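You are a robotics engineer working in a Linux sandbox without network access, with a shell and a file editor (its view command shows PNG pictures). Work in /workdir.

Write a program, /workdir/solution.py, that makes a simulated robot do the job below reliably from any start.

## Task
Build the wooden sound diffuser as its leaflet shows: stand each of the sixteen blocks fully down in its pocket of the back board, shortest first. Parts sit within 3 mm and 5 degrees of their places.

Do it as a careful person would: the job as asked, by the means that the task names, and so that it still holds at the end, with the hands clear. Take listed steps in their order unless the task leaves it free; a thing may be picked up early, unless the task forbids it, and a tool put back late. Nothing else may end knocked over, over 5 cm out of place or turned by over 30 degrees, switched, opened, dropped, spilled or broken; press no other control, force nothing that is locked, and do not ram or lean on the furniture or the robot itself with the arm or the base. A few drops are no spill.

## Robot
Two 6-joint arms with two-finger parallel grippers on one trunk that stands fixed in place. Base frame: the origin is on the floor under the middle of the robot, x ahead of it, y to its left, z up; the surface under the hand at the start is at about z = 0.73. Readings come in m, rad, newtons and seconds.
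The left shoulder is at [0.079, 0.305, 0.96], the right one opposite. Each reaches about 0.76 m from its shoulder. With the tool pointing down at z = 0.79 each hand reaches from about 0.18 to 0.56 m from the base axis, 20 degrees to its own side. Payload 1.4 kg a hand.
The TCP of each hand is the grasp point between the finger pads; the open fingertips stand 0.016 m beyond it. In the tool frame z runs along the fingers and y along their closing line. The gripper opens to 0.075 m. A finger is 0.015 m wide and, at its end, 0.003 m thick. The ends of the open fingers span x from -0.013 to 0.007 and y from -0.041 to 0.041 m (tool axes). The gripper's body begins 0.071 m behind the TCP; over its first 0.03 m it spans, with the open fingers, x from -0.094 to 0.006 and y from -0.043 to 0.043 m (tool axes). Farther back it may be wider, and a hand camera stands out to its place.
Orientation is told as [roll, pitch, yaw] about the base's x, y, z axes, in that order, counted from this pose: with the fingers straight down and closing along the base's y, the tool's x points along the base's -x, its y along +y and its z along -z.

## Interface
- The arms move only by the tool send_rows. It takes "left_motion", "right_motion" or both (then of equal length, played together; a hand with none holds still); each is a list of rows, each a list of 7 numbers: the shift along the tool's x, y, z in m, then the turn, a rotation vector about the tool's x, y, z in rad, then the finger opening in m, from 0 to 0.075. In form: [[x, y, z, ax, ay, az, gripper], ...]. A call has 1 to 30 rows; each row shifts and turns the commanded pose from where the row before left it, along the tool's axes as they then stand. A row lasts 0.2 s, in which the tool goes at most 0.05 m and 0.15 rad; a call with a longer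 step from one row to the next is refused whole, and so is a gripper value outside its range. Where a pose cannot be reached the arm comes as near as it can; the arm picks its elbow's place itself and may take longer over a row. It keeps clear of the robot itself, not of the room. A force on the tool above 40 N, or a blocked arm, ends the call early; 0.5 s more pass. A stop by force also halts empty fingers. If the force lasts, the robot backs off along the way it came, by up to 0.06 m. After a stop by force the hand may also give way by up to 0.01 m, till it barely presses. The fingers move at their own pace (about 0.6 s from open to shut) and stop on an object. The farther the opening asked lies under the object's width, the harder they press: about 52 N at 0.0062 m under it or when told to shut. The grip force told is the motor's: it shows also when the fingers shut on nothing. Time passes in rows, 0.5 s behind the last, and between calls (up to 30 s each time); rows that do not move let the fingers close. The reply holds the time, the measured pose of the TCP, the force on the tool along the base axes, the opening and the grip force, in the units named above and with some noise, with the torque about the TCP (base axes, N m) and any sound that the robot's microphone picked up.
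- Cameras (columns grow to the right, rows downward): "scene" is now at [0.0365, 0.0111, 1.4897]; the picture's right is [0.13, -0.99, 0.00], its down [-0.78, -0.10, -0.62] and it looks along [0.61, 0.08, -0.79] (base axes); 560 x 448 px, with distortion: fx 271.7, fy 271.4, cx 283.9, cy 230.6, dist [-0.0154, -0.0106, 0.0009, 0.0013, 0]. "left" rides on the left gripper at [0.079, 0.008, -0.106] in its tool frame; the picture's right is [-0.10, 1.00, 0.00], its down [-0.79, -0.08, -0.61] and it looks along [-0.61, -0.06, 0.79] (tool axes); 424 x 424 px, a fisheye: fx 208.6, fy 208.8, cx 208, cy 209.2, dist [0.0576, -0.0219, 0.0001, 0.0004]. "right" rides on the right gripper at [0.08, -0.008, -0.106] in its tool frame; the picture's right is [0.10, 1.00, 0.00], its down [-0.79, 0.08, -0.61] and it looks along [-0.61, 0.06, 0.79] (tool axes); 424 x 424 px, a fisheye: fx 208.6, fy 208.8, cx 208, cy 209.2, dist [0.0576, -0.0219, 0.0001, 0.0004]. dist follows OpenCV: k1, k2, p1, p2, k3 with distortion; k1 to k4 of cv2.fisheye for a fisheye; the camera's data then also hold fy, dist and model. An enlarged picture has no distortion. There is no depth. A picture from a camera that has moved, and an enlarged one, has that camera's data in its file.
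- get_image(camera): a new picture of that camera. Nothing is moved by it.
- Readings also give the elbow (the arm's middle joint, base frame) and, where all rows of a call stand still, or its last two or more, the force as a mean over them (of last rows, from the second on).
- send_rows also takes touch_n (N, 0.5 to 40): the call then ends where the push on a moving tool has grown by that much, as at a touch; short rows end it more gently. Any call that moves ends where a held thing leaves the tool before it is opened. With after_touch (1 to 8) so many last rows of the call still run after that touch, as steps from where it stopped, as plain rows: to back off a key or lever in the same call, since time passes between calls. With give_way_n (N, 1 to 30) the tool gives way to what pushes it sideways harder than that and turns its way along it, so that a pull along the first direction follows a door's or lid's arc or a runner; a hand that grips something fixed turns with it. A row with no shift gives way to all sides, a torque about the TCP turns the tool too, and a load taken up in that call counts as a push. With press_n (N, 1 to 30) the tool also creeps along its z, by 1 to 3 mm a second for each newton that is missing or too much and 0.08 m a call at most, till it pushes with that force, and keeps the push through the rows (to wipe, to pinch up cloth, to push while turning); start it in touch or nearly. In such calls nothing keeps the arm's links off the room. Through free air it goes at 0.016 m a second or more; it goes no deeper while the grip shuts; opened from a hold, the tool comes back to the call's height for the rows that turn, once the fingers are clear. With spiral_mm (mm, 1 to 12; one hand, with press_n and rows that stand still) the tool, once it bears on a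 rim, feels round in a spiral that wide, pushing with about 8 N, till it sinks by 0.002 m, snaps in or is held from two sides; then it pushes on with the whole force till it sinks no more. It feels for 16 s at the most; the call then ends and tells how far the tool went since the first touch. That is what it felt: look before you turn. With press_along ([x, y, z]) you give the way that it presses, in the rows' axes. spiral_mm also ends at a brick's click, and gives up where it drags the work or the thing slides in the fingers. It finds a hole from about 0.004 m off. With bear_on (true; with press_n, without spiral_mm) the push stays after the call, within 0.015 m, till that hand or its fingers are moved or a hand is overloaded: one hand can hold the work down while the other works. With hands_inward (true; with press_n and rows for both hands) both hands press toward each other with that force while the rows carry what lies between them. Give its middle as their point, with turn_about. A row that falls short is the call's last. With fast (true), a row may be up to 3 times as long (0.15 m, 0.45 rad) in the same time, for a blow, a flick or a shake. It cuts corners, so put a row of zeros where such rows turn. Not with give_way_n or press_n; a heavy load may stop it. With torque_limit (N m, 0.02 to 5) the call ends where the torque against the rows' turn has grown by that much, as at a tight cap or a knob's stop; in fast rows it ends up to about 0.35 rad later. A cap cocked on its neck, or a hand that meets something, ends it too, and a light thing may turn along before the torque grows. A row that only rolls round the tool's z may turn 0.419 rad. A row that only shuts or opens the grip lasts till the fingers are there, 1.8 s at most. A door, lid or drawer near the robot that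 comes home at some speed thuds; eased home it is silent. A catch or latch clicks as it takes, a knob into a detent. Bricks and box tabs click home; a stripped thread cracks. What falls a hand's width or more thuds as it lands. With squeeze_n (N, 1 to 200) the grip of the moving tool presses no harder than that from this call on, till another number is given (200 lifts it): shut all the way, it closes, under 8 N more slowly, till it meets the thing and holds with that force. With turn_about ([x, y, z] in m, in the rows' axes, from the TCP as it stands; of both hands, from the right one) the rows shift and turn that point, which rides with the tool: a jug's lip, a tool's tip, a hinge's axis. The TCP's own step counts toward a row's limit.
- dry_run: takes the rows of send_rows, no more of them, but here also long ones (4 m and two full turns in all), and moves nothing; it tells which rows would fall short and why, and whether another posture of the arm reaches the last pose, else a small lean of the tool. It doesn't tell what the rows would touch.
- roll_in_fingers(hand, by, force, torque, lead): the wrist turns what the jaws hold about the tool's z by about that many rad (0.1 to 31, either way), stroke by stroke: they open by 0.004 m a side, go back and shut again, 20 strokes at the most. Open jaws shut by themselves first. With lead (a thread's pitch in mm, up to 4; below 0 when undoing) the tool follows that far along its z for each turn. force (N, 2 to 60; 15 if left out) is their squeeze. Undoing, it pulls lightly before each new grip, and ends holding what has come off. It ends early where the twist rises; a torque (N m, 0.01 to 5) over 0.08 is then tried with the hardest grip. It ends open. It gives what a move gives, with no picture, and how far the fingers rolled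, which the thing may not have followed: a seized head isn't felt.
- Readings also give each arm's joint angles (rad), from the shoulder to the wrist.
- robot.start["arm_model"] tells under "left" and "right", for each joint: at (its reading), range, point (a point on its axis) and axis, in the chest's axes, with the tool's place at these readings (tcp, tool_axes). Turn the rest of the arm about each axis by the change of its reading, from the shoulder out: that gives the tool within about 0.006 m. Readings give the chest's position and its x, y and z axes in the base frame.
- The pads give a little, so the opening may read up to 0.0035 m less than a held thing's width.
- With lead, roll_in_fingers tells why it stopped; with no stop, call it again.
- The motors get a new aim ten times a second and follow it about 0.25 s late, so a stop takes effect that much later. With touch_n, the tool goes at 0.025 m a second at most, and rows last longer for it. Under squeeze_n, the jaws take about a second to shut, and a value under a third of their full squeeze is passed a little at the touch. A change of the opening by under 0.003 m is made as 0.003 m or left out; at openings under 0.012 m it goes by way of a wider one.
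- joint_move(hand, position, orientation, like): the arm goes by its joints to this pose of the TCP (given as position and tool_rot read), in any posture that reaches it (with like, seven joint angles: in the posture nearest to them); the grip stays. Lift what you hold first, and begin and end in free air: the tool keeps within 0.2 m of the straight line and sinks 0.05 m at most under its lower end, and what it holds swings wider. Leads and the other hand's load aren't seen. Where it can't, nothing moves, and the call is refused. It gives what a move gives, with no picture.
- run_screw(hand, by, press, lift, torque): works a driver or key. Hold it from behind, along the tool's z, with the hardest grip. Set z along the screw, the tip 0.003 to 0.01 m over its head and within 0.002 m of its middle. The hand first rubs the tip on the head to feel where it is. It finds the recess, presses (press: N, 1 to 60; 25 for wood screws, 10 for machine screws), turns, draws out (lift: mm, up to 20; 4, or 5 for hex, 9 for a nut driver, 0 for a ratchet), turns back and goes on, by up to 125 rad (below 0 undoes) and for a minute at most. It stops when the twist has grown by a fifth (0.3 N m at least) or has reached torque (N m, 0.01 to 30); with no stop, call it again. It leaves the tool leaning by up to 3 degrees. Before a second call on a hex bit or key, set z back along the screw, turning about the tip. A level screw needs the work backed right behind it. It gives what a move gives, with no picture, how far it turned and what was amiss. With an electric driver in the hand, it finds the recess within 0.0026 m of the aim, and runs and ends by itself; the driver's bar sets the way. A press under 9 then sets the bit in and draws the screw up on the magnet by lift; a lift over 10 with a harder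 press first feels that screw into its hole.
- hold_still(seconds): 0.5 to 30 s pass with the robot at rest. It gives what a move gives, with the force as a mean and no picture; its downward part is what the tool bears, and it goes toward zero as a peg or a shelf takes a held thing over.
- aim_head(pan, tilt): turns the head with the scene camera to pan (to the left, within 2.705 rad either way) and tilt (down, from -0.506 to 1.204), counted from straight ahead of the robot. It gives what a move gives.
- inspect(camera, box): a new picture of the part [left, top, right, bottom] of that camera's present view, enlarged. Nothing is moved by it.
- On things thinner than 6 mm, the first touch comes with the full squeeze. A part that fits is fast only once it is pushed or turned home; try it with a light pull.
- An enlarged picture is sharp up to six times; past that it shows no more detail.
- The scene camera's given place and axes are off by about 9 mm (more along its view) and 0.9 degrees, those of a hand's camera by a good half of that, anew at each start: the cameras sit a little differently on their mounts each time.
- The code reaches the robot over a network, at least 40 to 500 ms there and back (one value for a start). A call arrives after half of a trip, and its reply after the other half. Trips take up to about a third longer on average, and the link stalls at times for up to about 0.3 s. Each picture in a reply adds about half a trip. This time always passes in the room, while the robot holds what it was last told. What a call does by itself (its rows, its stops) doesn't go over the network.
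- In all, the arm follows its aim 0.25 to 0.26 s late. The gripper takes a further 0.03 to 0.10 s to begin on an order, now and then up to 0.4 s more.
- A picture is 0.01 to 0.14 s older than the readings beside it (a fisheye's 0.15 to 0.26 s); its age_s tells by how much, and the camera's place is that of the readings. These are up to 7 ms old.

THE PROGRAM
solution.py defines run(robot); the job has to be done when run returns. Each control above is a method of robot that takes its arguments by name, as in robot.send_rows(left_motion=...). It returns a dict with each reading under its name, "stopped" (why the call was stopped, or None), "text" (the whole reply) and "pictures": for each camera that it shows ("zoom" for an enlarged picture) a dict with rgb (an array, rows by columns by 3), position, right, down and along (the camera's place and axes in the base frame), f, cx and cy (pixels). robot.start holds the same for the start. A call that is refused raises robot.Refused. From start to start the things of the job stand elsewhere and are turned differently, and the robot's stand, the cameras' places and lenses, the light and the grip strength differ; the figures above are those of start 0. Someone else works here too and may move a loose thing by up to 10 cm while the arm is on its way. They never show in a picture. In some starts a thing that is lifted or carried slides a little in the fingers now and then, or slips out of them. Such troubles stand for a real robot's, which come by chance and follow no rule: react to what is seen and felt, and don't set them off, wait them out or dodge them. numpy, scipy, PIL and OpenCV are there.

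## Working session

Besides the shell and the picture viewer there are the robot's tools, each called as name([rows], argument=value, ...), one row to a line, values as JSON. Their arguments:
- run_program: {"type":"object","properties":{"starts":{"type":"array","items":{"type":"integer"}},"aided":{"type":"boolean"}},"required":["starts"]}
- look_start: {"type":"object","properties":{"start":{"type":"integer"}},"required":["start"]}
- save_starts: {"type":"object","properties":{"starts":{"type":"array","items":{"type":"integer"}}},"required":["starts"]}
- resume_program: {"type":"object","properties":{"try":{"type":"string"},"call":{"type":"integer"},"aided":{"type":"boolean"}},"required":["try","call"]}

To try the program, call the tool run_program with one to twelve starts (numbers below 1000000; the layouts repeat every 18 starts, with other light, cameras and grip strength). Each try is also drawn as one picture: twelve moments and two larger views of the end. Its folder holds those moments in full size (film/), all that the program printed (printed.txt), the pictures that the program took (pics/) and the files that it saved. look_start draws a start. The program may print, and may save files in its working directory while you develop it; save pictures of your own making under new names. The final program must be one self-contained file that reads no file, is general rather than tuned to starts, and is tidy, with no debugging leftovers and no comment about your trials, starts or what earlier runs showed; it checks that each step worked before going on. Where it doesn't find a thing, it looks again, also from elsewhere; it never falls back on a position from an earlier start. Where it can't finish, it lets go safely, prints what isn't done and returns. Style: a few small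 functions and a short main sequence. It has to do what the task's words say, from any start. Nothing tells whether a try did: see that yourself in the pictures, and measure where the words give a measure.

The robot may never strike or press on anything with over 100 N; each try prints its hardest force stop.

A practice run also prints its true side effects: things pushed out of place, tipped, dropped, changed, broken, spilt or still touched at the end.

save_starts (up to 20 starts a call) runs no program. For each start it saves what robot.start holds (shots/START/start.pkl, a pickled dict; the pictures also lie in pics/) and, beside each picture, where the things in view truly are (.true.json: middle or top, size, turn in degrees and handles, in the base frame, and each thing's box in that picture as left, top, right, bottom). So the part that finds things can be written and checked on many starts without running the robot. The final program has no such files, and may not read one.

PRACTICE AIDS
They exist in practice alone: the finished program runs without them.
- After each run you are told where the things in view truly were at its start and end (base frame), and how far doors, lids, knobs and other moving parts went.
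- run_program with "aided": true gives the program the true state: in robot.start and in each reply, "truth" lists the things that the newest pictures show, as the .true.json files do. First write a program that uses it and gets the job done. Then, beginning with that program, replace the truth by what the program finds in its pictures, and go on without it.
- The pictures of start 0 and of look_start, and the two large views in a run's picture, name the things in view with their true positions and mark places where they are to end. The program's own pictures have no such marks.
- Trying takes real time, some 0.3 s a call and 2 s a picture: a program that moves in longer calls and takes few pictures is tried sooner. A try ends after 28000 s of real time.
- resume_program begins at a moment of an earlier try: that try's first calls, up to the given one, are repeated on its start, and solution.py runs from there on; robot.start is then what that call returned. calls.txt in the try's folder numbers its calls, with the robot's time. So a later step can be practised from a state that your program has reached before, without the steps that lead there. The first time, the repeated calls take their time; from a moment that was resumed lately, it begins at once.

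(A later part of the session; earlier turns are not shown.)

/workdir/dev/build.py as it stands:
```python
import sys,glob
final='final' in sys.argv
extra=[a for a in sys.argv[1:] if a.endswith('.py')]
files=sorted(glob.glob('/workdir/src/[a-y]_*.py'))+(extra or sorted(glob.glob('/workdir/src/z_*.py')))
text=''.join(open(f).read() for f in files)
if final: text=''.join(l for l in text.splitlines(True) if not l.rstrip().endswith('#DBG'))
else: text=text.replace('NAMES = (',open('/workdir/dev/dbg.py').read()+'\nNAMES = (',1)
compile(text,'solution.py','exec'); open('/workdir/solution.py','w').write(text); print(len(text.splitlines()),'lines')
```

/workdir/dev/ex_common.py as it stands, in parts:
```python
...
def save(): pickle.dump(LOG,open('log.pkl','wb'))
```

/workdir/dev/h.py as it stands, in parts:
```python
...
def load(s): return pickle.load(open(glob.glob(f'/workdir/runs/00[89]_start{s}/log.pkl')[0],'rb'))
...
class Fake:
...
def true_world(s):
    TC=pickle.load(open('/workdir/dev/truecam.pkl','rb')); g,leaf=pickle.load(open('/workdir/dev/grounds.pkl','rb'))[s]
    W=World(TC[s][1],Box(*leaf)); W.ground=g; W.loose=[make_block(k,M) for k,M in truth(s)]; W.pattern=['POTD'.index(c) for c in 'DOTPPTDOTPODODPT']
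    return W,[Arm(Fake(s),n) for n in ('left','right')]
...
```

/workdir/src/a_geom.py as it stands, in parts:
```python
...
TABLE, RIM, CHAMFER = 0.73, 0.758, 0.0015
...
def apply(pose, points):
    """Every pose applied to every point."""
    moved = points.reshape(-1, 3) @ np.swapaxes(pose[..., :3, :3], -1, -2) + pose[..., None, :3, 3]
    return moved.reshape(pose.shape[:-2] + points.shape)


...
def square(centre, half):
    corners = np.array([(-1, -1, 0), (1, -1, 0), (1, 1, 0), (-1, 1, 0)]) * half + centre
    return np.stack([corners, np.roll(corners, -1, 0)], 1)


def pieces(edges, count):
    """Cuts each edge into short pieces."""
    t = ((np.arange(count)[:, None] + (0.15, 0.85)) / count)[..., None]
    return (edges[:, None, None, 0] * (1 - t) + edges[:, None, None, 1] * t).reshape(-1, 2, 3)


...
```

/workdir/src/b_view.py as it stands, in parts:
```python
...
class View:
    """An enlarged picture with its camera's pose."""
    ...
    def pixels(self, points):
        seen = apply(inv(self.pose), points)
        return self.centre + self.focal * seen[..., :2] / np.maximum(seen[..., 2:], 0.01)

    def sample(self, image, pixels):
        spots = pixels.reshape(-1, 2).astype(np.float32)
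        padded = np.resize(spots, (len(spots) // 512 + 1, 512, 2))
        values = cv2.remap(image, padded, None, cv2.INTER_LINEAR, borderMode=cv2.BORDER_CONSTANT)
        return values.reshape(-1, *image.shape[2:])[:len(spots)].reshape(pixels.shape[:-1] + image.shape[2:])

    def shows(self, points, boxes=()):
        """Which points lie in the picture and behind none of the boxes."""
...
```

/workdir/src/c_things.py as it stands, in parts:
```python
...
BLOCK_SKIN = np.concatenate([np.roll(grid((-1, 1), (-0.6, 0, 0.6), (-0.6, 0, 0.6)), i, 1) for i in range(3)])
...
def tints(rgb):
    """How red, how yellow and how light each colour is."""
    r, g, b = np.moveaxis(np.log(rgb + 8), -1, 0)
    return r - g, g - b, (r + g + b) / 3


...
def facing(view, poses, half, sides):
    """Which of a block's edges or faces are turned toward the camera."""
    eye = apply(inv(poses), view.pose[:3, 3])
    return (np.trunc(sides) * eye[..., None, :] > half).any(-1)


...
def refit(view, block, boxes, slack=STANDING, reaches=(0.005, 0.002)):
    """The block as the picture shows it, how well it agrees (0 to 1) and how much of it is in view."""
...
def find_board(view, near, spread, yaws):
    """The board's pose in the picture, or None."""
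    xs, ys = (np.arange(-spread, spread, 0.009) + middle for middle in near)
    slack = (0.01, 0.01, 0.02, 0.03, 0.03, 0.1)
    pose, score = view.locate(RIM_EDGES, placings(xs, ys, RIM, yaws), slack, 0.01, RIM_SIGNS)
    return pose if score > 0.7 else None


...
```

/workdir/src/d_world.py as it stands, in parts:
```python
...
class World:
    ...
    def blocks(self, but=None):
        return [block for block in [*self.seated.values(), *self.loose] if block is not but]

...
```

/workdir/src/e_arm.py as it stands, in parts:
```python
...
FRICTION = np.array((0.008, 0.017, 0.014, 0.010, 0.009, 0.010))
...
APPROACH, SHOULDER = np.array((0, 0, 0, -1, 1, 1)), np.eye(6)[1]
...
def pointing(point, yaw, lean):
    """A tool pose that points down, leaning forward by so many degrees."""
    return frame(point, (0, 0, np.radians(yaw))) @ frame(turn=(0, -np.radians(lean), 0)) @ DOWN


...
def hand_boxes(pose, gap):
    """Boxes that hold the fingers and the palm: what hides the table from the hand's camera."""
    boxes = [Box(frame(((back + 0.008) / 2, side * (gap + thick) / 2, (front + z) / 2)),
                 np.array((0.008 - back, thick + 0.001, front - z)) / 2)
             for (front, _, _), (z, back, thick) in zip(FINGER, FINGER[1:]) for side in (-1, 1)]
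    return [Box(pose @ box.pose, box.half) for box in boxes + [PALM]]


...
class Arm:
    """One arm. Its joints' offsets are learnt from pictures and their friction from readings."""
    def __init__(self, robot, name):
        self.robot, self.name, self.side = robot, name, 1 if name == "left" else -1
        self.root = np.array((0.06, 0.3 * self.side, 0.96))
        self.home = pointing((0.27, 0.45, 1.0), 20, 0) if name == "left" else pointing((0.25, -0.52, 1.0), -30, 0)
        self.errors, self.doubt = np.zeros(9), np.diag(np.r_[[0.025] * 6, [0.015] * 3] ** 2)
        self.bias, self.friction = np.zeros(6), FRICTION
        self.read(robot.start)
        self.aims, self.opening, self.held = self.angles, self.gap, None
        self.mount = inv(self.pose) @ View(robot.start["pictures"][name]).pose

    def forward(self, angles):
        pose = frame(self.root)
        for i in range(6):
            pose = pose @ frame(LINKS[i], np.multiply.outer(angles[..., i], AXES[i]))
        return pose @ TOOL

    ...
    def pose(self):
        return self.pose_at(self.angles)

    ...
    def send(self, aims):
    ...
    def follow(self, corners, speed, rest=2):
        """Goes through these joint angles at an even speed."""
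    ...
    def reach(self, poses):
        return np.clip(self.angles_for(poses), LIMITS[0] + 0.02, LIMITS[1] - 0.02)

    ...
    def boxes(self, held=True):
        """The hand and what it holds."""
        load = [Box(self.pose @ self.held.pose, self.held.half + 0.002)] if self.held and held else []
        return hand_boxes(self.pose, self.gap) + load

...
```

View /workdir/dev/z.png

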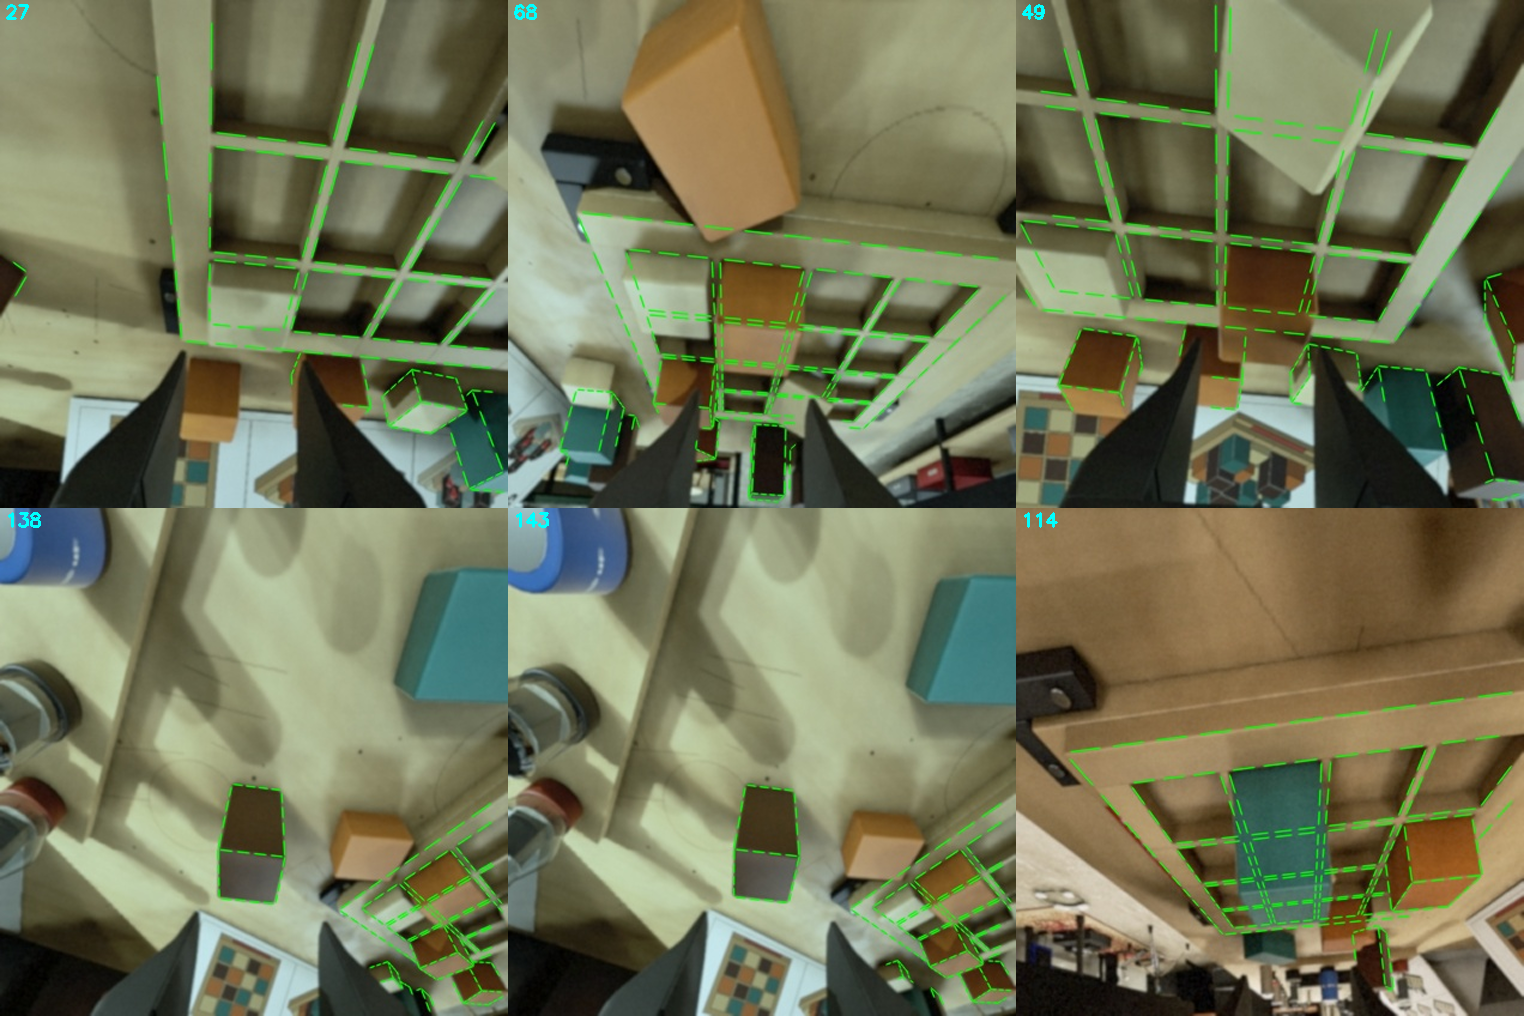

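```bash
cd /workdir; dev/lg 017_start8 "travel\|STRAY" | awk '$1>=467 && $1<=605' | cut -c1-170; echo; dev/lg 017_start5 "travel\|STRAY" | awk '$1>=730 && $1<=910' | cut -c1-170
```

```text
467 p92 MOVE teal left 8 1.7 [0.68 0.24]
474 p93 look left score 0.91 fix [2.5 2.4 1.1 -0.7 0.7 -0.1]
477 p94 look left score 1.00 fix [0.8 -2.6 1. 0.1 0.3 -0.]
483 p94 trim 2 [-1.54 0.25 -3.28]
485 p94 margin 0.016 at grasp [-1.2 -0.1 -2.1 -0.2 -0.1 0.2]
490 p95 held kept 0.94 [0. -0.1 -0.8 0. 0.2 -0.1] slid 1.00 [0.1 -1. 0.8] 
496 p96 look left score 0.80 fix [-1.4 1.3 0.3 -0.3 -0.4 0.2]
496 p97 held kept 0.94 [-0.1 0.1 0.1 -0. 0. 0.] slid 1.00 [-1.5 1.1 1.8] 
503 p98 look left score 0.85 fix [-0.1 1. -0.1 -0. -0.2 0.1]
513 p98 trim 3 [-1.68 0.31 -6.84]
517 p98 hover [3.3 -1.3 3.1 -0.5 -0.7 0.4] landed [2.2 -0.6 0.3] pushed [5. -3.4 -0.8 -1.2 -0.8 0.6]
517 p98 ATTEMPT 0 sunk 0.8
520 p99 look left score 0.84 fix [0.4 -0.7 1. 0.2 0.2 -0.]
520 p100 held kept 0.94 [0.1 0.1 0.1 0. -0. 0.] slid 1.00 [-1.8 0.7 2.2] 
523 p101 look left score 0.82 fix [-0.4 0.6 -1. -0.3 -0.1 0.]
533 p101 trim 3 [-0.1 -1.19 2.37]
537 p101 hover [2.6 -0.3 5. -0.5 -0.9 -0.1] landed [-0.1 0.2 -0.3] pushed [0.3 -1. -1.5 -0.7 -0.2 0.3]
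537 p101 ATTEMPT 1 sunk 1.5
540 p102 look left score 0.83 fix [0.1 -0.7 1.2 0.2 0.1 -0.1]
540 p103 held kept 0.81 [-0.2 0.1 -0.1 -0. 0. 0.] slid 1.00 [-2.2 1.1 3.6] 
543 p104 look left score 0.85 fix [-0.3 0.7 -1.6 -0.2 -0. -0.]
546 p104 trim 1 [0.06 -0. 0.74]
551 p104 hover [3. -1.8 6.5 -0.9 -0.8 -0.] landed [0.5 -0.4 0.3] pushed [0.7 -1.8 -0.5 -1.3 0.2 0.3]
551 p104 ATTEMPT 2 sunk 0.5
553 p105 look left score 0.83 fix [0.1 -1.2 1.8 0.3 0.1 0.2]
553 p106 held kept 0.88 [-0.4 0. -0.5 -0. 0. 0.1] slid 1.00 [-0.9 -0.2 3.2] 
557 p107 look left score 0.86 fix [0.4 1.3 -1.7 -0.2 -0.3 -0.2]
566 p107 trim 3 [0.3 -0.26 -1.62]
571 p107 hover [2.1 -1.2 4.9 -1. -0.3 0.1] landed [1.9 -0.9 1.1] pushed [7.4 -6.9 -0.4 -2.8 -1.1 0.]
571 p107 ATTEMPT 3 sunk 0.4
573 p108 look left score 0.81 fix [-0.4 -1.5 0.8 -0. 0.3 0.1]
573 p109 held kept 0.81 [-0.2 0. -0.4 -0. 0. 0.] slid 1.00 [-1.9 0.4 4.5] 
577 p110 look left score 0.87 fix [0.5 1.7 -1.1 0. -0.2 -0.1]
580 p110 trim 1 [-0.04 -0.18 0.87]
584 p110 hover [3. -1.6 6.2 -1.3 -0.3 -0.1] landed [0.2 -0.1 -0.2] pushed [1. -1.2 -0.4 -1.6 0.7 0.4]
584 p110 ATTEMPT 4 sunk 0.4
587 p111 look left score 0.81 fix [0.5 -0.7 1.1 0.1 0.2 -0.]
587 p112 held kept 0.62 [-0.2 0.1 -0.4 -0. 0. 0.1] slid 1.00 [-1.1 -0.8 4.7] SLID
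591 p113 look left score 0.87 fix [-2. -0.4 0.5 0.2 -0.2 0.3]
594 p113 trim 1 [0.37 -0.04 0.85]
598 p113 hover [2.1 -1.3 4.8 -0.2 -0.8 -0.] landed [1. -0.1 -0.4] pushed [-0.4 -1.8 -11.8 -0.1 0. 0.3]
598 p113 ATTEMPT 5 sunk 11.8
603 p114 look left score 0.83 fix [1.7 -0.3 -0.3 -0.1 0.1 -0.2]
603 p114 seat 0.88 [0.2 -1.2 -0.6 -1. -0.3 1.]

731 p153 look right score 0.88 fix [0.3 2.4 -3.5 -0.3 0.4 0.5]
733 p154 look right score 0.83 fix [-0.8 0.3 1.6 0. 0.2 0.1]
736 p154 trim 1 [1.03 -0.39 -6.32]
738 p154 margin 0.016 at grasp [-0.2 -1.7 1.1 0.1 0.2 -0.]
742 p155 held kept 0.77 [-0.3 -0.2 -0.1 0. -0. -0.1] slid 0.82 [-1.4 0.3 1.] 
748 p156 look right score 0.76 fix [1.1 0.6 -0.1 0.2 -0.3 -0.7]
748 p157 held kept 0.91 [0. -0.1 -0.1 0. -0. -0.] slid 0.95 [0.6 -0.4 -0.5] 
754 p158 look right score 0.83 fix [0.1 0.3 -0.8 0.2 -0. -0.]
762 p158 trim 3 [4.68 3.97 -2.94]
767 p158 hover [8.3 5.4 39.8 1.3 -3. 0.1] landed [10.1 6.3 37.4] pushed [11.5 6.9 39.8 1.2 -3.6 0.5]
767 p158 ATTEMPT 0 sunk -39.8
769 p159 look right score 0.86 fix [0.5 -0.7 0.3 -0.1 0. -0.]
769 p160 held kept 0.27 [0.3 0.1 0.1 -0. 0. 0.] slid 0.91 [-0.4 -5.2 4.9] SLID
774 p161 look right score 0.81 fix [0.3 0.6 -0.4 -0.1 0.1 0.]
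783 p161 trim 3 [1.32 1.17 -6.47]
787 p161 hover [11.5 8.4 40. 2. -3.4 0.4] landed [18.5 7.7 36.8] pushed [21.1 8.2 39.7 1.2 -5.1 0.5]
787 p161 ATTEMPT 1 sunk -39.7
789 p162 look right score 0.79 fix [0.6 -0.5 0.4 -0.1 -0. -0.1]
789 p163 held kept 0.05 [0.1 0. 0. -0. 0. 0.] slid 0.80 [-3.3 -6.3 10.7] SLID
795 p164 look right score 0.76 fix [0.2 -0.5 -0.6 0.3 -0.3 0.1]
804 p164 trim 3 [-10.81 0. 12.4]
808 p164 hover [23.1 9.9 40.6 3. -4.9 -0.7] landed [23.9 11.1 37.9] pushed [33.7 12.5 41.8 2.9 -6.3 -0.9]
808 p164 ATTEMPT 2 sunk -41.8
810 p165 look right score 0.74 fix [-0.1 -1. 0.1 -0.2 0.3 0.]
810 p166 held kept 0.10 [-0.4 0. -0.3 -0. -0. 0.] slid 0.87 [0.8 -8.7 8.7] SLID
817 p167 look right score 0.76 fix [-0.1 -0.6 0.1 0.3 -0.5 -0.1]
826 p167 trim 3 [-10.27 0.23 13.59]
830 p167 hover [22.1 10.2 40.3 2.4 -5.5 -0.9] landed [25.5 12.7 36.6] pushed [40.8 19.4 43.3 3.5 -8.6 -0.7]
830 p167 ATTEMPT 3 sunk -43.3
832 p168 look right score 0.79 fix [2.5 1.8 -0.2 -0.5 0.2 -0.3]
832 p169 held kept 0.00 [0. 0. 0. -0. 0. -0.] slid 0.81 [-3.3 -8.6 7.7] SLID
839 p170 look right score 0.85 fix [-1.2 -1.3 0.1 0. -0.1 0.1]
848 p170 trim 3 [-5.22 -9.02 -4.16]
853 p170 hover [15.9 19.5 37.8 4.1 -4.6 0.2] landed [22.9 37. 28.5] pushed [30.8 47.7 25.5 8.2 -7.4 1.7]
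853 p170 ATTEMPT 4 sunk -25.5
854 p171 look right score 0.80 fix [2.3 0. 1. -0.2 0.2 -0.2]
854 p172 held kept 0.13 [0. 0. 0. 0. 0. -0.] slid 0.87 [1.3 -10.3 0.3] SLID
858 p173 look right score 0.75 fix [-0.3 1.3 -0.7 -0.1 0. 0.1]
867 p173 trim 3 [1.66 7.69 5.37]
871 p173 hover [2.4 -3.9 12. -0.2 -0.5 -0.3] landed [2.6 -4.1 6.5] pushed [6.8 -3.3 0.9 0.4 -1.6 -0.5]
871 p173 ATTEMPT 5 sunk -0.9
873 p174 look right score 0.68 fix [0.1 -1.5 -0.2 0.1 -0. -0.]
873 p175 held kept 0.31 [0.1 0.1 -0. -0. 0. 0.] slid 0.46 [4.7 -7.6 -6.6] 
876 p176 look right score 0.74 fix [-2.1 -1.8 2.2 0.5 0.1 0.3]
884 p176 trim 3 [-5.68 -0.16 7.34]
889 p176 hover [8.1 2.4 6.9 2. -0.4 -0.4] landed [6.8 5.5 2.1] pushed [13.6 4.2 -1.7 2.3 -1.5 -0.]
889 p176 ATTEMPT 6 sunk 1.7
891 p177 look right score 0.79 fix [1.6 0.6 -0.2 -0.1 0.1 -0.3]
891 p178 held kept 0.00 [0. 0. 0. 0. 0. -0.] slid 0.50 [4.4 -8.4 -5.] SLID
894 p179 look right score 0.77 fix [-1. 1.2 -0.7 -0.1 -0.2 0.1]
903 p179 trim 3 [-3.1 -2.05 1.64]
907 p179 hover [6.2 4.9 9.1 1.4 -0.7 -0.1] landed [6.1 4.9 2.9] pushed [11. 3.4 -1.8 0.8 -1.3 -0.2]
907 p179 ATTEMPT 7 sunk 1.8
909 p179 MISHAP the block does not go into its pocket
```

```bash
cd /workdir; for r in 017_start5 017_start6 017_start12 016_start0 016_start2; do echo == $r; dev/lg $r | grep -E "MOVE|hover|ATTEMPT [1-9]|held kept" | awk '/MOVE/{if(f)print b; b="";f=0} {b=b"\n"$0} /ATTEMPT [2-9]/{f=1} END{if(f)print b}' | grep -v ATTEMPT | cut -c1-150 | awk -v r=$r '!(r=="017_start5" && $1>=720)'; done
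```

```text
== 017_start5

128 p37 MOVE pale left 9 0.9 [0.56 0.23]
144 p40 held kept 0.95 [0.5 0. 1.3 -0. -0.2 -0.] slid 1.00 [0.4 1.5 -0.7] 
149 p42 held kept 0.86 [-0.1 0. -0. -0. -0. 0.] slid 1.00 [0.4 0.1 -1.5] 
163 p43 hover [2. -2.1 5. -1.4 0.1 0.3] landed [1.7 -1.2 -1.5] pushed [2.4 0.5 -3.2 -1. 0.5 0.5]
165 p45 held kept 0.82 [-0.4 -0.2 0.2 0. -0. -0.1] slid 0.95 [-0.7 2.4 -2.9] 
180 p46 hover [2.3 -3.4 3.3 -1.4 -0. -0.3] landed [2.6 -2.7 1.1] pushed [3.5 -2. 0.1 -1.2 -0.1 -0.4]
183 p48 held kept 0.82 [-0.1 0. -0.1 0. -0. 0.] slid 0.95 [1. -0.4 -2.3] 
192 p49 hover [2. -2.1 5.9 -1.2 -0.3 -0.3] landed [-0.1 0.1 -2.1] pushed [1. 0.3 -13.4 -0.6 0.2 0.1]

326 p76 MOVE orange right 7 0.8 [0.32 -0.21]
339 p79 held kept 0.86 [-1.1 0.1 0.9 -0. -0.2 0.] slid 1.00 [-2.7 1.8 1.5] 
342 p81 held kept 0.86 [-0.2 0.1 0.4 -0. -0. 0.] slid 0.95 [-1.3 0.9 1.7] 
358 p82 hover [0.7 0.9 3.5 0.6 -0.4 -0.2] landed [-0.6 0.2 -2.] pushed [1.7 0.8 -3. 0.3 -0.5 -0.]
360 p84 held kept 0.73 [0.2 -0.2 0.6 -0. -0. -0.] slid 0.95 [-1.5 2.6 -0.4] 
369 p85 hover [3.4 1.4 7.3 0.1 -1.1 0.4] landed [1. 0.6 1.1] pushed [1.1 1.1 0.7 -0.3 -0.6 0.4]
371 p87 held kept 0.86 [-0.2 0. -0.3 0. -0. -0.] slid 0.95 [-0.4 -0. -0.8] 
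387 p88 hover [1.9 1.3 5.4 0.4 -0.7 0.3] landed [-0.5 -0. -2.5] pushed [0.5 -0.1 -13.6 -0.1 0.4 0.2]

== 017_start6

120 p28 MOVE pale right 9 1.8 [0.47 -0.26]
144 p31 held kept 1.00 [-0.5 0.2 -1.3 -0. 0.1 0.1] slid 1.00 [-0.5 -1.3 0.4] 
149 p33 held kept 1.00 [0.1 -0.1 0.1 0. -0. -0.1] slid 1.00 [0.1 0.2 -0.] 
168 p34 hover [2.1 2.3 5.2 0.7 -0.5 -0.] landed [-0.4 1.8 0.3] pushed [0.9 8.5 -1.3 2.3 0.2 0.3]
170 p36 held kept 1.00 [-0.1 0.1 0.2 -0. 0. 0.] slid 1.00 [-0.5 0.8 0.] 
180 p37 hover [2.7 1.7 5.5 0.1 -0.4 -0.2] landed [0.2 0.5 -0.2] pushed [-0.1 0.3 -1.8 0.4 0.8 -0.4]
182 p39 held kept 0.95 [-0.1 -0.1 0.5 0. 0. -0.1] slid 1.00 [-0.8 2. -0.2] 
199 p40 hover [1.5 1.1 6.6 0.7 -0.5 0.1] landed [-0.2 2.1 1.3] pushed [1.1 8.4 -0.1 2.7 -0.1 0.6]
201 p42 held kept 1.00 [-0.1 0.1 -0.1 -0. 0. 0.] slid 1.00 [0. -0.3 0.1] 
218 p43 hover [3. 1.4 6.1 0.7 -1. -0.2] landed [0.8 1.6 0.5] pushed [-0.3 2.7 -1.7 1.3 0.2 -0.2]
221 p45 held kept 0.91 [-0.3 0.1 0.1 -0. -0. 0.] slid 1.00 [-1. 1.9 0.] 
237 p46 hover [1.5 2.1 5.5 1.1 -0.3 0.1] landed [0.7 2.1 1.7] pushed [0.9 9. -0.2 2.8 0.2 0.5]
240 p48 held kept 0.95 [0.3 -0. -0.2 0. 0. -0.] slid 1.00 [0.5 -0.6 0.2] 
248 p49 hover [3.2 2.7 6.9 0.7 -1. -0.1] landed [-0.5 -0.5 -4.6] pushed [-0.7 1. -13.2 -0. -0.1 0.]
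== 017_start12

115 p28 MOVE pale left 14 1.4 [0.26 0.21]
129 p31 held kept 0.82 [0.1 -0.1 0.7 -0. -0.1 -0.] slid 0.91 [0.2 0.8 -0.5] 
134 p33 held kept 0.91 [0.2 0.2 -0. -0. 0. 0.1] slid 1.00 [1. -1.1 0.1] 
149 p34 hover [1.1 -0.4 2.8 0.1 -0.7 -0.2] landed [2.7 -2.8 -1.5] pushed [1.2 -4.6 -2.8 -0.9 -0.4 0.2]
151 p36 held kept 0.82 [-0.1 -0.2 -0.3 0. 0. -0.] slid 0.95 [-0.2 1.4 -1.4] 
165 p37 hover [2. -3.2 3.5 -0.6 -0.5 0.2] landed [0.6 -2.2 1.3] pushed [1.4 -3.4 0. -0.6 -0.2 0.1]
168 p39 held kept 0.86 [0.3 -0. -0.4 0. 0. 0.] slid 1.00 [0.3 -1.2 1.1] 
182 p40 hover [0.7 -1.2 4.1 -0.2 -0.4 0.2] landed [-0.6 -0. -1.8] pushed [-0.1 -0.1 -13.3 -0. -0.1 0.3]
== 016_start0
== 016_start2
```

```bash
cd /workdir; sed -i 's/self.aims, self.opening, self.held = self.angles, self.gap, None/self.aims, self.opening, self.held = self.angles, 0.075, None/' src/e_arm.py
cat > dev/z_ex7.py <<'EOF'


def run(robot):
    arms = [Arm(robot, name) for name in ("left", "right")]
    rng = np.random.default_rng(1); out = []
    for arm in arms:
        arm.follow(arm.reach(pointing((0.38, 0.2 * arm.side, 0.93), -40 * arm.side, 15))[None], 0.15)
        base = arm.aims.copy(); W = np.array((0, 0, 0, 1, 1, 1.))
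        F = FRICTION * W
        b = APPROACH * (2 * FRICTION + 0.013)
        var = {0: [-b] * 3 + [0 * b] * 4,
               1: [-b] * 3 + [0.45 * b] + [0 * b] * 3,
               2: [-b] * 3 + [0.22 * b] + [0 * b] * 3,
               3: [-b] * 3 + [0.45 * b] + [-0.3 * b] * 3,
               4: [-1.3 * b, -1.3 * b, 0.1 * b, 0.1 * b] + [-0.3 * b] * 3,
               5: [APPROACH * a for a in (0.04, -0.04, 0.036, -0.032, 0.028, -0.024, 0.02, -0.016, 0.012, 0, 0)]}
        for v, seq in var.items():
            for t in range(14):
                aim = base + W * rng.normal(0, 0.003, 6)
                arm.send([aim + s for s in seq])
                out.append((arm.name, v, aim, arm.angles.copy()))
        arm.follow(arm.reach(arm.home)[None], 0.15)
    pickle.dump(out, open("out.pkl", "wb"))
EOF
python dev/build.py dev/z_ex7.py
```

```text
1007 lines
```

run_program(starts=[6,8,12], aided=true)

```text
start 6: the program ran to its end; ended at 402 s after 172 calls; force stops 0; side effects: none; picture: runs/018_start6/film.png
truly, at the start (base frame, m): pale diffuser block middle [0.45, -0.273, 0.745], turned -147.0 degrees; pale diffuser block middle [0.469, 0.2, 0.745], turned -80.0 degrees; pale diffuser block middle [0.283, 0.119, 0.745], turned 66.0 degrees; pale diffuser block middle [0.372, -0.305, 0.745], turned -65.0 degrees; orange diffuser block middle [0.307, 0.186, 0.755], turned 5.0 degrees; orange diffuser block middle [0.358, -0.208, 0.755], turned -90.0 degrees; orange diffuser block middle [0.241, -0.206, 0.755], turned 5.0 degrees; orange diffuser block middle [0.5, 0.12, 0.755], turned -126.0 degrees; teal diffuser block middle [0.537, 0.203, 0.765], turned 98.0 degrees; teal diffuser block middle [0.226, -0.295, 0.765], turned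 -60.0 degrees; teal diffuser block middle [0.297, -0.276, 0.765], turned 112.0 degrees; teal diffuser block middle [0.52, 0.002, 0.765], turned 22.0 degrees; dark diffuser block middle [0.465, -0.193, 0.775], turned 111.0 degrees; dark diffuser block middle [0.378, 0.193, 0.775], turned 26.0 degrees; dark diffuser block middle [0.428, 0.129, 0.775], turned 171.0 degrees; dark diffuser block middle [0.529, -0.274, 0.775], turned 56.0 degrees
truly, at the end (base frame, m): pale diffuser block middle [0.45, -0.273, 0.745], turned -147.0 degrees; pale diffuser block middle [0.469, 0.2, 0.745], turned -80.0 degrees; pale diffuser block middle [0.283, 0.119, 0.745], turned 66.0 degrees; pale diffuser block middle [0.372, -0.305, 0.745], turned -65.0 degrees; orange diffuser block middle [0.307, 0.186, 0.755], turned 5.0 degrees; orange diffuser block middle [0.358, -0.208, 0.755], turned -90.0 degrees; orange diffuser block middle [0.241, -0.206, 0.755], turned 5.0 degrees; orange diffuser block middle [0.5, 0.12, 0.755], turned -126.0 degrees; teal diffuser block middle [0.537, 0.203, 0.765], turned 98.0 degrees; teal diffuser block middle [0.226, -0.295, 0.765], turned -60.0 degrees; teal diffuser block middle [0.297, -0.276, 0.765], turned 112.0 degrees; teal diffuser block middle [0.52, 0.002, 0.765], turned 22.0 degrees; dark diffuser block middle [0.465, -0.193, 0.775], turned 111.0 degrees; dark diffuser block middle [0.378, 0.193, 0.775], turned 26.0 degrees; dark diffuser block middle [0.428, 0.129, 0.775], turned 171.0 degrees; dark diffuser block middle [0.529, -0.274, 0.775], turned 56.0 degrees

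start 8: the program ran to its end; ended at 419 s after 172 calls; force stops 0; side effects: none; picture: runs/018_start8/film.png
truly, at the start (base frame, m): pale diffuser block middle [0.585, 0.03, 0.745], turned -11.0 degrees; pale diffuser block middle [0.429, 0.215, 0.745], turned -21.0 degrees; pale diffuser block middle [0.331, 0.118, 0.745], turned -131.0 degrees; pale diffuser block middle [0.577, -0.272, 0.745], turned -105.0 degrees; orange diffuser block middle [0.496, 0.128, 0.755], turned -55.0 degrees; orange diffuser block middle [0.591, -0.133, 0.755], turned -3.0 degrees; orange diffuser block middle [0.322, -0.204, 0.755], turned 178.0 degrees; orange diffuser block middle [0.564, -0.053, 0.755], turned -1.0 degrees; teal diffuser block middle [0.659, 0.221, 0.765], turned -128.0 degrees; teal diffuser block middle [0.29, -0.368, 0.765], turned 36.0 degrees; teal diffuser block middle [0.306, -0.299, 0.765], turned 113.0 degrees; teal diffuser block middle [0.602, 0.094, 0.765], turned -90.0 degrees; dark diffuser block middle [0.504, -0.269, 0.775], turned -141.0 degrees; dark diffuser block middle [0.405, 0.152, 0.775], turned -92.0 degrees; dark diffuser block middle [0.342, 0.202, 0.775], turned -13.0 degrees; dark diffuser block middle [0.596, 0.152, 0.775], turned -98.0 degrees
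truly, at the end (base frame, m): pale diffuser block middle [0.585, 0.03, 0.745], turned -11.0 degrees; pale diffuser block middle [0.429, 0.215, 0.745], turned -21.0 degrees; pale diffuser block middle [0.331, 0.118, 0.745], turned -131.0 degrees; pale diffuser block middle [0.577, -0.272, 0.745], turned -105.0 degrees; orange diffuser block middle [0.496, 0.128, 0.755], turned -55.0 degrees; orange diffuser block middle [0.591, -0.133, 0.755], turned -3.0 degrees; orange diffuser block middle [0.322, -0.204, 0.755], turned 178.0 degrees; orange diffuser block middle [0.564, -0.053, 0.755], turned -1.0 degrees; teal diffuser block middle [0.659, 0.221, 0.765], turned -128.0 degrees; teal diffuser block middle [0.29, -0.368, 0.765], turned 36.0 degrees; teal diffuser block middle [0.306, -0.299, 0.765], turned 113.0 degrees; teal diffuser block middle [0.602, 0.094, 0.765], turned -90.0 degrees; dark diffuser block middle [0.504, -0.269, 0.775], turned -141.0 degrees; dark diffuser block middle [0.405, 0.152, 0.775], turned -92.0 degrees; dark diffuser block middle [0.342, 0.202, 0.775], turned -13.0 degrees; dark diffuser block middle [0.596, 0.152, 0.775], turned -98.0 degrees

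start 12: the program ran to its end; ended at 368 s after 172 calls; force stops 0; side effects: none; picture: runs/018_start12/film.png
truly, at the start (base frame, m): pale diffuser block middle [0.382, -0.229, 0.745], turned 117.0 degrees; pale diffuser block middle [0.371, 0.2, 0.745], turned -88.0 degrees; pale diffuser block middle [0.243, 0.207, 0.745], turned 42.0 degrees; pale diffuser block middle [0.535, -0.146, 0.745], turned 142.0 degrees; orange diffuser block middle [0.498, 0.121, 0.755], turned -72.0 degrees; orange diffuser block middle [0.249, -0.312, 0.755], turned 46.0 degrees; orange diffuser block middle [0.522, -0.32, 0.755], turned 95.0 degrees; orange diffuser block middle [0.536, 0.02, 0.755], turned 65.0 degrees; teal diffuser block middle [0.518, 0.206, 0.765], turned 30.0 degrees; teal diffuser block middle [0.256, -0.215, 0.765], turned 102.0 degrees; teal diffuser block middle [0.399, -0.33, 0.765], turned -108.0 degrees; teal diffuser block middle [0.387, 0.139, 0.765], turned 92.0 degrees; dark diffuser block middle [0.494, -0.252, 0.775], turned -173.0 degrees; dark diffuser block middle [0.324, 0.123, 0.775], turned -103.0 degrees; dark diffuser block middle [0.228, 0.13, 0.775], turned -91.0 degrees; dark diffuser block middle [0.544, -0.052, 0.775], turned -82.0 degrees
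truly, at the end (base frame, m): pale diffuser block middle [0.382, -0.229, 0.745], turned 117.0 degrees; pale diffuser block middle [0.371, 0.2, 0.745], turned -88.0 degrees; pale diffuser block middle [0.243, 0.207, 0.745], turned 42.0 degrees; pale diffuser block middle [0.535, -0.146, 0.745], turned 142.0 degrees; orange diffuser block middle [0.498, 0.121, 0.755], turned -72.0 degrees; orange diffuser block middle [0.249, -0.312, 0.755], turned 46.0 degrees; orange diffuser block middle [0.522, -0.32, 0.755], turned 95.0 degrees; orange diffuser block middle [0.536, 0.02, 0.755], turned 65.0 degrees; teal diffuser block middle [0.518, 0.206, 0.765], turned 30.0 degrees; teal diffuser block middle [0.256, -0.215, 0.765], turned 102.0 degrees; teal diffuser block middle [0.399, -0.33, 0.765], turned -108.0 degrees; teal diffuser block middle [0.387, 0.139, 0.765], turned 92.0 degrees; dark diffuser block middle [0.494, -0.252, 0.775], turned -173.0 degrees; dark diffuser block middle [0.324, 0.123, 0.775], turned -103.0 degrees; dark diffuser block middle [0.228, 0.13, 0.775], turned -91.0 degrees; dark diffuser block middle [0.544, -0.052, 0.775], turned -82.0 degrees
```

```bash
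cd /workdir; cat > dev/f1.py <<'EOF'
import pickle,sys,glob,numpy as np
np.set_printoptions(precision=1,suppress=True,linewidth=200)
A=np.array((-1,1,1)); S={}
for f in sorted(glob.glob(f'/workdir/runs/{sys.argv[1]}_*/out.pkl')):
    o=pickle.load(open(f,'rb'))
    for n in ('left','right'):
        line=[]
        for v in sorted({r[1] for r in o}):
            L=np.array([(r[2]-r[3])[3:]*A for r in o if r[0]==n and r[1]==v])[1:]*1e3
            line.append('%s'%(L.std(0))); S.setdefault(v,[]).append(L)
        print(f.split('/')[-2],n,*line)
for v in S: print(v,'std',np.sqrt(np.mean([L.var(0) for L in S[v]],0)),'means',*[L.mean(0) for L in S[v]])
for v in (0,): print(S[v][0].T); print(S[v][3].T)
EOF
python dev/f1.py 018
```

```text
018_start12 left [4.5 2.1 3.8] [2.4 1.7 3.5] [3.4 1.7 2.6] [2.5 1.7 1.5] [2.9 1.6 2. ] [3.7 2.  1.6]
018_start12 right [3.8 2.6 3.6] [3.4 1.  1.7] [2.6 1.7 2.3] [2.2 1.2 2.5] [4.  1.6 2.8] [3.9 1.6 2. ]
018_start6 left [3.1 1.5 2.4] [3.3 1.4 1.8] [2.  1.3 1.6] [2.4 1.1 1.7] [2.7 1.5 1.6] [3.3 1.6 1.9]
018_start6 right [2.3 1.8 2.1] [3.8 1.3 2.4] [3.6 1.5 1.8] [1.9 1.7 1.7] [3.4 1.4 2.6] [2.8 1.1 2.4]
018_start8 left [2.6 2.6 3.3] [1.3 1.5 1.6] [2.8 1.7 1.6] [2.  1.6 1.2] [1.6 1.3 1.3] [1.8 1.3 1. ]
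018_start8 right [2.5 1.7 1.9] [1.5 1.5 1.1] [3.4 2.1 1.4] [2.4 1.3 1.1] [2.2 2.1 2.1] [2.1 1.1 1.3]
0 std [3.2 2.1 2.9] means [11.6 11.7 10.8] [14.6 12.4  7.7] [16.  11.1 10.3] [12.1 10.9  9. ] [ 8.7 10.8  9.7] [15.3 11.9 10.5]
1 std [2.8 1.4 2.2] means [8.  8.7 7.9] [8.4 8.2 5.4] [11.1  7.6  6.6] [9.3 8.3 7.5] [5.4 6.4 5.3] [11.4  8.1  8.6]
2 std [3.  1.7 1.9] means [6.6 9.7 6.6] [7.9 8.6 4.6] [12.1  9.5  8. ] [15.5  9.6  7.2] [5.8 7.7 6. ] [9.7 9.2 9.4]
3 std [2.3 1.5 1.7] means [ 6.  13.4 12.2] [ 6.7 12.4 10.2] [10.6 13.3 12.1] [18.7 12.2  9.3] [ 8.  12.5 11.1] [ 8.5 11.6 13.5]
4 std [2.9 1.6 2.1] means [ 8.5 15.7 13.8] [ 7.6 13.5 12.8] [11.6 13.6 11.7] [20.9 11.6  8.8] [ 7.3 13.5 11.1] [10.4 12.1 13.5]
5 std [3.  1.5 1.7] means [-7.1 -2.8 -4.5] [-2.7 -0.8  0.5] [-7.9 -1.5 -6.2] [ 9.1 -1.7 -6.3] [-8.  -1.  -3.2] [-5.4 -1.   0.9]
[[10.6 20.3  2.2  6.7 14.9 12.2 15.9 11.   6.4  9.9 14.5 12.4 14. ]
 [10.3 15.2  8.1 11.  12.8 14.3 10.1  9.3 11.5 10.  14.9 11.9 13. ]
 [13.8 17.8  0.9 12.2 13.7 12.5 12.9  9.4  8.7  7.9  9.2 11.2 10.9]]
[[14.3 12.3 12.   9.3 10.2 10.7 17.3 14.5 11.4  9.7 12.5  8.9 13.9]
 [11.2 10.1 12.1  9.3 11.8 10.1  9.5 10.5 15.9  9.4 12.8  9.6  9.3]
 [10.2  9.4 11.1  8.2  5.8  7.1  6.7  9.3 10.5  9.7 13.5  8.6  6.6]]
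```

```bash
cd /workdir/dev; cat > f1.py <<'EOF'
from h import *
np.set_printoptions(precision=2,suppress=True,linewidth=200)
S={}
for f in sorted(glob.glob(f'/workdir/runs/{sys.argv[1]}_*/out.pkl')):
    o=pickle.load(open(f,'rb'))
    for n in ('left','right'):
        a=Arm(Fake(0),n); line=[]
        for v in sorted({r[1] for r in o}):
            L=np.array([(inv(a.forward(r[2]))@a.forward(r[3]))[:3,3] for r in o if r[0]==n and r[1]==v])[1:]*1e3
            line.append('%s'%(L.std(0)[:2])); S.setdefault(v,[]).append(L)
        print(f.split('/')[-2],n,*line)
for v in S: print(v,'std',np.sqrt(np.mean([L.var(0) for L in S[v]],0)),'means',*[L.mean(0)[:2] for L in S[v]])
for v in (0,3): print(S[v][0].T[:2]); print(S[v][3].T[:2])
EOF
python f1.py 018
```

```text
018_start12 left [0.91 0.43] [0.54 0.42] [0.65 0.39] [0.65 0.39] [0.58 0.5 ] [0.78 0.41]
018_start12 right [1.05 0.35] [0.82 0.43] [0.67 0.39] [0.42 0.51] [0.85 0.48] [0.65 0.5 ]
018_start6 left [0.84 0.43] [0.79 0.5 ] [0.54 0.27] [0.56 0.5 ] [0.66 0.42] [0.65 0.46]
018_start6 right [1.79 0.65] [0.93 0.42] [0.68 0.35] [0.4  0.37] [0.6  0.53] [0.6  0.44]
018_start8 left [0.69 0.51] [0.31 0.32] [0.57 0.34] [0.41 0.27] [0.32 0.26] [0.42 0.23]
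018_start8 right [0.87 0.27] [0.45 0.21] [0.63 0.39] [0.52 0.35] [0.38 0.37] [0.56 0.36]
0 std [1.09 0.45 0.57] means [ 1.14 -3.62] [ 6.01 -0.76] [ 1.14 -1.6 ] [ 1.04 -0.99] [ 1.63 -0.85] [6.55 0.37]
1 std [0.67 0.4  0.18] means [ 0.9  -2.31] [ 3.11 -0.86] [ 0.69 -1.33] [ 2.15 -0.09] [ 1.83 -1.01] [3.76 0.25]
2 std [0.63 0.36 0.21] means [ 0.75 -2.51] [ 2.97 -1.03] [ 0.67 -1.82] [3.46 0.12] [ 1.88 -1.48] [3.07 0.05]
3 std [0.5  0.41 0.18] means [ 1.18 -2.64] [ 2.84 -1.08] [ 0.65 -2.08] [ 3.77 -0.26] [ 2.25 -1.89] [3.1 0.1]
4 std [0.59 0.44 0.17] means [ 1.7  -2.54] [ 2.95 -0.65] [ 1.06 -2.52] [ 4.06 -0.38] [ 1.9  -2.04] [3.25 0.39]
5 std [0.62 0.41 0.2 ] means [-1.06  0.61] [-0.55  0.32] [-2.5  0.6] [ 0.59 -0.43] [-1.04  0.7 ] [-1.62  0.63]
[[ 0.63  2.26 -1.14  0.45  1.9   1.17  2.14  1.14  0.18  1.07  1.96  1.67  1.38]
 [-3.61 -4.47 -3.63 -3.01 -3.72 -3.79 -3.62 -3.49 -3.14 -3.07 -4.37 -3.34 -3.83]]
[[-0.7  -1.14 -1.06 -1.53 -1.26  1.51  3.13  2.53  2.1   1.87  2.9   1.96  3.24]
 [-1.07 -1.49 -1.67 -1.74 -2.14 -0.73 -0.17 -0.09 -0.92 -1.    0.11 -0.81 -1.1 ]]
[[ 0.73  0.1   1.05  1.55  1.46  2.18  1.09  0.88  1.11  2.39  0.44  1.82  0.58]
 [-3.   -2.49 -2.62 -3.05 -2.5  -2.66 -2.83 -1.94 -2.69 -3.51 -2.49 -2.36 -2.17]]
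[[ 3.97  4.13  3.44  3.17  3.52  3.61  4.52  4.24  3.53  3.67  4.21  3.8   3.18]
 [-0.99 -0.46 -0.65 -0.4  -0.38 -0.15  0.48 -0.12 -0.11 -0.52  0.36 -0.23 -0.16]]
```

```bash
cd /workdir/dev; cat b9.py; python - <<'EOF'
from h import *
L=load(0)
for l in L: print(l[0], None if l[1] is None else np.shape(l[1]), {k:(np.shape(v) if k=='rgb' else None) for k,v in l[2].items() if k=='rgb'})
S=pickle.load(open('/workdir/runs/017_start6/samples.pkl','rb'))
for r in (5,6,8,12):
    S=pickle.load(open(f'/workdir/runs/017_start{r}/samples.pkl','rb'))
    for i,s in enumerate(S):
        print(r,i,[(t['name'][:1],*t['centre'],t['tilt'],'H' if h else '-') for t,z,h in s['strays']])
EOF
```

```text
from h import *
TC=pickle.load(open('truecam.pkl','rb')); ims=[]; Ws={}
for s in (map(int,sys.argv[1:]) if sys.argv[1:] else range(18)):
    L=load(s); T=truth(s); B=TC[s][1]; t0=time.time()
    views=[View(L[i][2]) for i in (1,2,3,4)]
    for v in views: v.pose=TC[s][0]@v.pose
    W=World(B,find_leaflet(views[3],B))
    for v in (views[1],views[2],views[0]): W.update(v)
    errs=[];bad=[]
    for b in W.loose:
        d=min((norm(M[:2,3]-b.pose[:2,3]),abs((np.degrees(twist(inv(M)@b.pose)[5])+45)%90-45)) for k,M in T if k==b.kind)
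        (errs if d[0]<.01 else bad).append(d if d[0]<.01 else (b.kind,b.pose[:2,3]))
    t1=time.time(); W.ground=clutter_heights(views[0],W); t2=time.time(); H=W.terrain()
    print(s,len(W.loose),'maxerr',(np.max(errs,0)*[1e3,1]).round(1),bad,[(k,M[:2,3],[np.round(refit(v,make_block(k,M),W.boxes())[1:],2) for v in views[:3]]) for k,M in T if min(norm(M[:2,3]-b.pose[:2,3]) for b in W.loose)>.01],'%.1f %.1f %.1f'%(t1-t0,t2-t1,time.time()-t2))
    im=np.clip((H[0]-TABLE)/.14*255,0,255).astype(np.uint8); im=cv2.applyColorMap(im,cv2.COLORMAP_TURBO)[::-1,::-1]; ims.append(cv2.resize(im,None,fx=.75,fy=.75,interpolation=cv2.INTER_AREA))
    Ws[s]=W.ground,tuple(W.leaflet)
sheet('z',ims,5); pickle.dump(Ws,open('grounds.pkl','wb'))
scene None {'rgb': (448, 560, 3)}
zoom None {'rgb': (445, 560, 3)}
zoom None {'rgb': (445, 560, 3)}
zoom None {'rgb': (445, 560, 3)}
zoom None {'rgb': (445, 560, 3)}
left (4, 4) {'rgb': (424, 424, 3)}
left (4, 4) {'rgb': (424, 424, 3)}
left (4, 4) {'rgb': (424, 424, 3)}
right (4, 4) {'rgb': (424, 424, 3)}
right (4, 4) {'rgb': (424, 424, 3)}
right (4, 4) {'rgb': (424, 424, 3)}
5 0 [('p', 0.513, -0.219, 0.745, 0, 'H')]
5 1 [('p', 0.566, 0.216, 0.745, 0, 'H')]
5 2 [('p', 0.559, 0.231, 0.745, 0, 'H')]
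5 3 [('o', 0.316, -0.203, 0.755, 0, 'H')]
5 4 [('p', 0.564, -0.172, 0.745, 0, 'H')]
5 5 [('o', 0.328, -0.377, 0.75, 90, 'H')]
5 6 [('o', 0.459, -0.05, 0.778, 90, 'H')]
5 7 [('o', 0.493, -0.052, 0.778, 90, 'H'), ('t', 0.451, -0.015, 0.788, 35, 'H')]
5 8 [('d', 0.357, -0.215, 0.75, 90, 'H')]
5 9 [('d', 0.103, -0.304, 0.02, 90, 'H')]
5 10 [('d', -0.794, 0.845, 0.045, 0, '-')]
5 11 []
5 12 []
6 0 [('p', 0.332, -0.136, 0.773, 0, 'H')]
6 1 [('p', 0.337, -0.13, 0.773, 0, 'H'), ('o', 0.341, -0.102, 0.811, 28, 'H')]
6 2 [('t', 0.523, -0.056, 0.75, 90, 'H')]
6 3 []
6 4 []
6 5 []
6 6 [('d', 0.307, 0.151, 0.75, 90, 'H')]
6 7 [('d', 0.472, -0.191, 0.755, 90, 'H')]
8 0 [('p', 0.4, -0.022, 0.772, 34, 'H')]
8 1 [('p', 0.487, -0.114, 0.76, 0, 'H')]
8 2 [('p', 0.382, 0.192, 0.75, 90, 'H')]
8 3 [('o', 0.462, -0.182, 0.75, 90, 'H'), ('d', 0.507, -0.273, 0.775, 0, 'H')]
8 4 [('o', 0.442, -0.114, 0.77, 0, 'H')]
8 5 [('t', 0.359, -0.235, 0.75, 90, 'H')]
8 6 [('t', 0.615, -0.277, 0.02, 90, 'H')]
8 7 [('p', 0.371, 0.251, 0.75, 90, 'H'), ('d', 0.42, 0.208, 0.75, 90, 'H')]
8 8 [('p', 0.281, -0.267, 0.02, 90, 'H'), ('d', 0.308, 0.207, 0.75, 90, 'H')]
8 9 []
8 10 []
12 0 [('p', 0.379, -0.194, 0.75, 90, 'H')]
12 1 [('o', 0.502, 0.102, 0.75, 90, 'H'), ('t', 0.381, 0.152, 0.765, 0, 'H')]
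12 2 [('o', 0.253, -0.31, 0.755, 0, 'H')]
12 3 [('o', 0.319, -0.001, 0.783, 0, 'H')]
12 4 [('o', 0.464, 0.002, 0.783, 1, 'H')]
12 5 [('t', 0.312, 0.164, 0.75, 90, 'H'), ('d', 0.324, 0.119, 0.775, 0, 'H')]
12 6 [('o', 0.326, -0.002, 0.783, 0, 'H'), ('d', 0.184, 0.002, 0.775, 176, 'H')]
12 7 []
12 8 []
12 9 []
```

```bash
cd /workdir/dev; cat > f2.py <<'EOF'
from h import *
TC=pickle.load(open('truecam.pkl','rb')); D=[]
for s in range(18):
    L=load(s); W,arms=true_world(s)
    dz=RIM-W.board[2,3]
    for i in (1,2,3,5,6,7,8,9,10):
        v=View(L[i][2]); hide=[]
        if i<5: v.pose=TC[s][0]@v.pose
        else:
            hide=hand_boxes(L[i][1],.075)
            b=find_board(v,W.board[:2,3],.06,np.linspace(-.1,.1,5))
            if b is None: continue
            v.pose=W.board@inv(b)@v.pose
            hide=hand_boxes(v.pose@inv(View(L[i][2]).pose)@L[i][1],.075)
        pts=apply(W.board,pieces(square(0,.096),8).mean(1)); sh=v.shows(pts,W.blocks()+hide)
        if sh.sum()<8: continue
        wood=np.median(v.sample(v.rgb,v.pixels(pts[sh])),0)
        for b in W.loose:
            b2,sc,shown=refit(v,b,W.boxes(b)+hide)
            if shown<.6: continue
            sk=BLOCK_SKIN[facing(v,b2.pose,b.half,BLOCK_SKIN)]
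            P=apply(b2.pose,sk*b.half); ok=v.shows(P,W.boxes(b)+hide)
            for p,k in zip(P[ok],sk[ok]): D.append((s,i,b.kind,k[2]==1,*wood,*v.sample(v.rgb,v.pixels(p[None]))[0]))
D=np.array(D); np.save('cols2.npy',D)
for s in range(18):
    print(s,*['%s'%np.round(np.array(tints(np.median(D[(D[:,0]==s)&np.isin(D[:,1],I),4:7],0))),2) for I in ((1,2,3),(5,6,7),(8,9,10)) if ((D[:,0]==s)&np.isin(D[:,1],I)).any()])
EOF
python f2.py
```

```text
0 [0.21 0.39 4.81] [0.22 0.41 4.91] [0.18 0.35 4.85]
1 [0.22 0.46 4.8 ] [0.17 0.44 4.9 ] [0.15 0.39 4.93]
2 [0.21 0.43 4.94] [0.19 0.42 5.04] [0.15 0.3  5.07]
3 [0.16 0.36 4.97] [0.15 0.37 5.13] [0.15 0.33 5.04]
4 [0.22 0.43 4.73] [0.22 0.44 4.64] [0.16 0.33 4.98]
5 [0.13 0.32 4.87] [0.15 0.33 5.01] [0.14 0.31 5.12]
6 [0.18 0.4  5.05] [0.11 0.35 5.13] [0.08 0.24 5.28]
7 [0.15 0.29 5.06] [0.16 0.34 5.1 ] [0.11 0.27 5.15]
8 [0.21 0.47 4.87] [0.23 0.47 4.71] [-0.08  0.26  5.01]
9 [0.16 0.39 4.92] [0.16 0.39 4.96] [0.16 0.34 4.97]
10 [0.21 0.38 4.64] [0.22 0.36 4.82] [0.17 0.37 4.94]
11 [0.2  0.41 4.86] [0.23 0.49 4.66] [0.13 0.4  4.99]
12 [0.25 0.47 4.69] [0.26 0.49 4.61] [0.24 0.39 4.87]
13 [0.21 0.43 4.75] [0.3  0.48 4.53] [0.25 0.45 4.83]
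14 [0.25 0.43 4.73] [0.26 0.44 4.66] [0.26 0.33 4.75]
15 [0.2  0.37 4.78] [0.21 0.41 4.8 ] [0.13 0.26 5.1 ]
16 [0.2  0.46 4.97] [0.16 0.41 4.95] [0.19 0.41 4.96]
17 [0.28 0.44 4.68] [0.22 0.44 4.72] [0.17 0.3  4.88]
```

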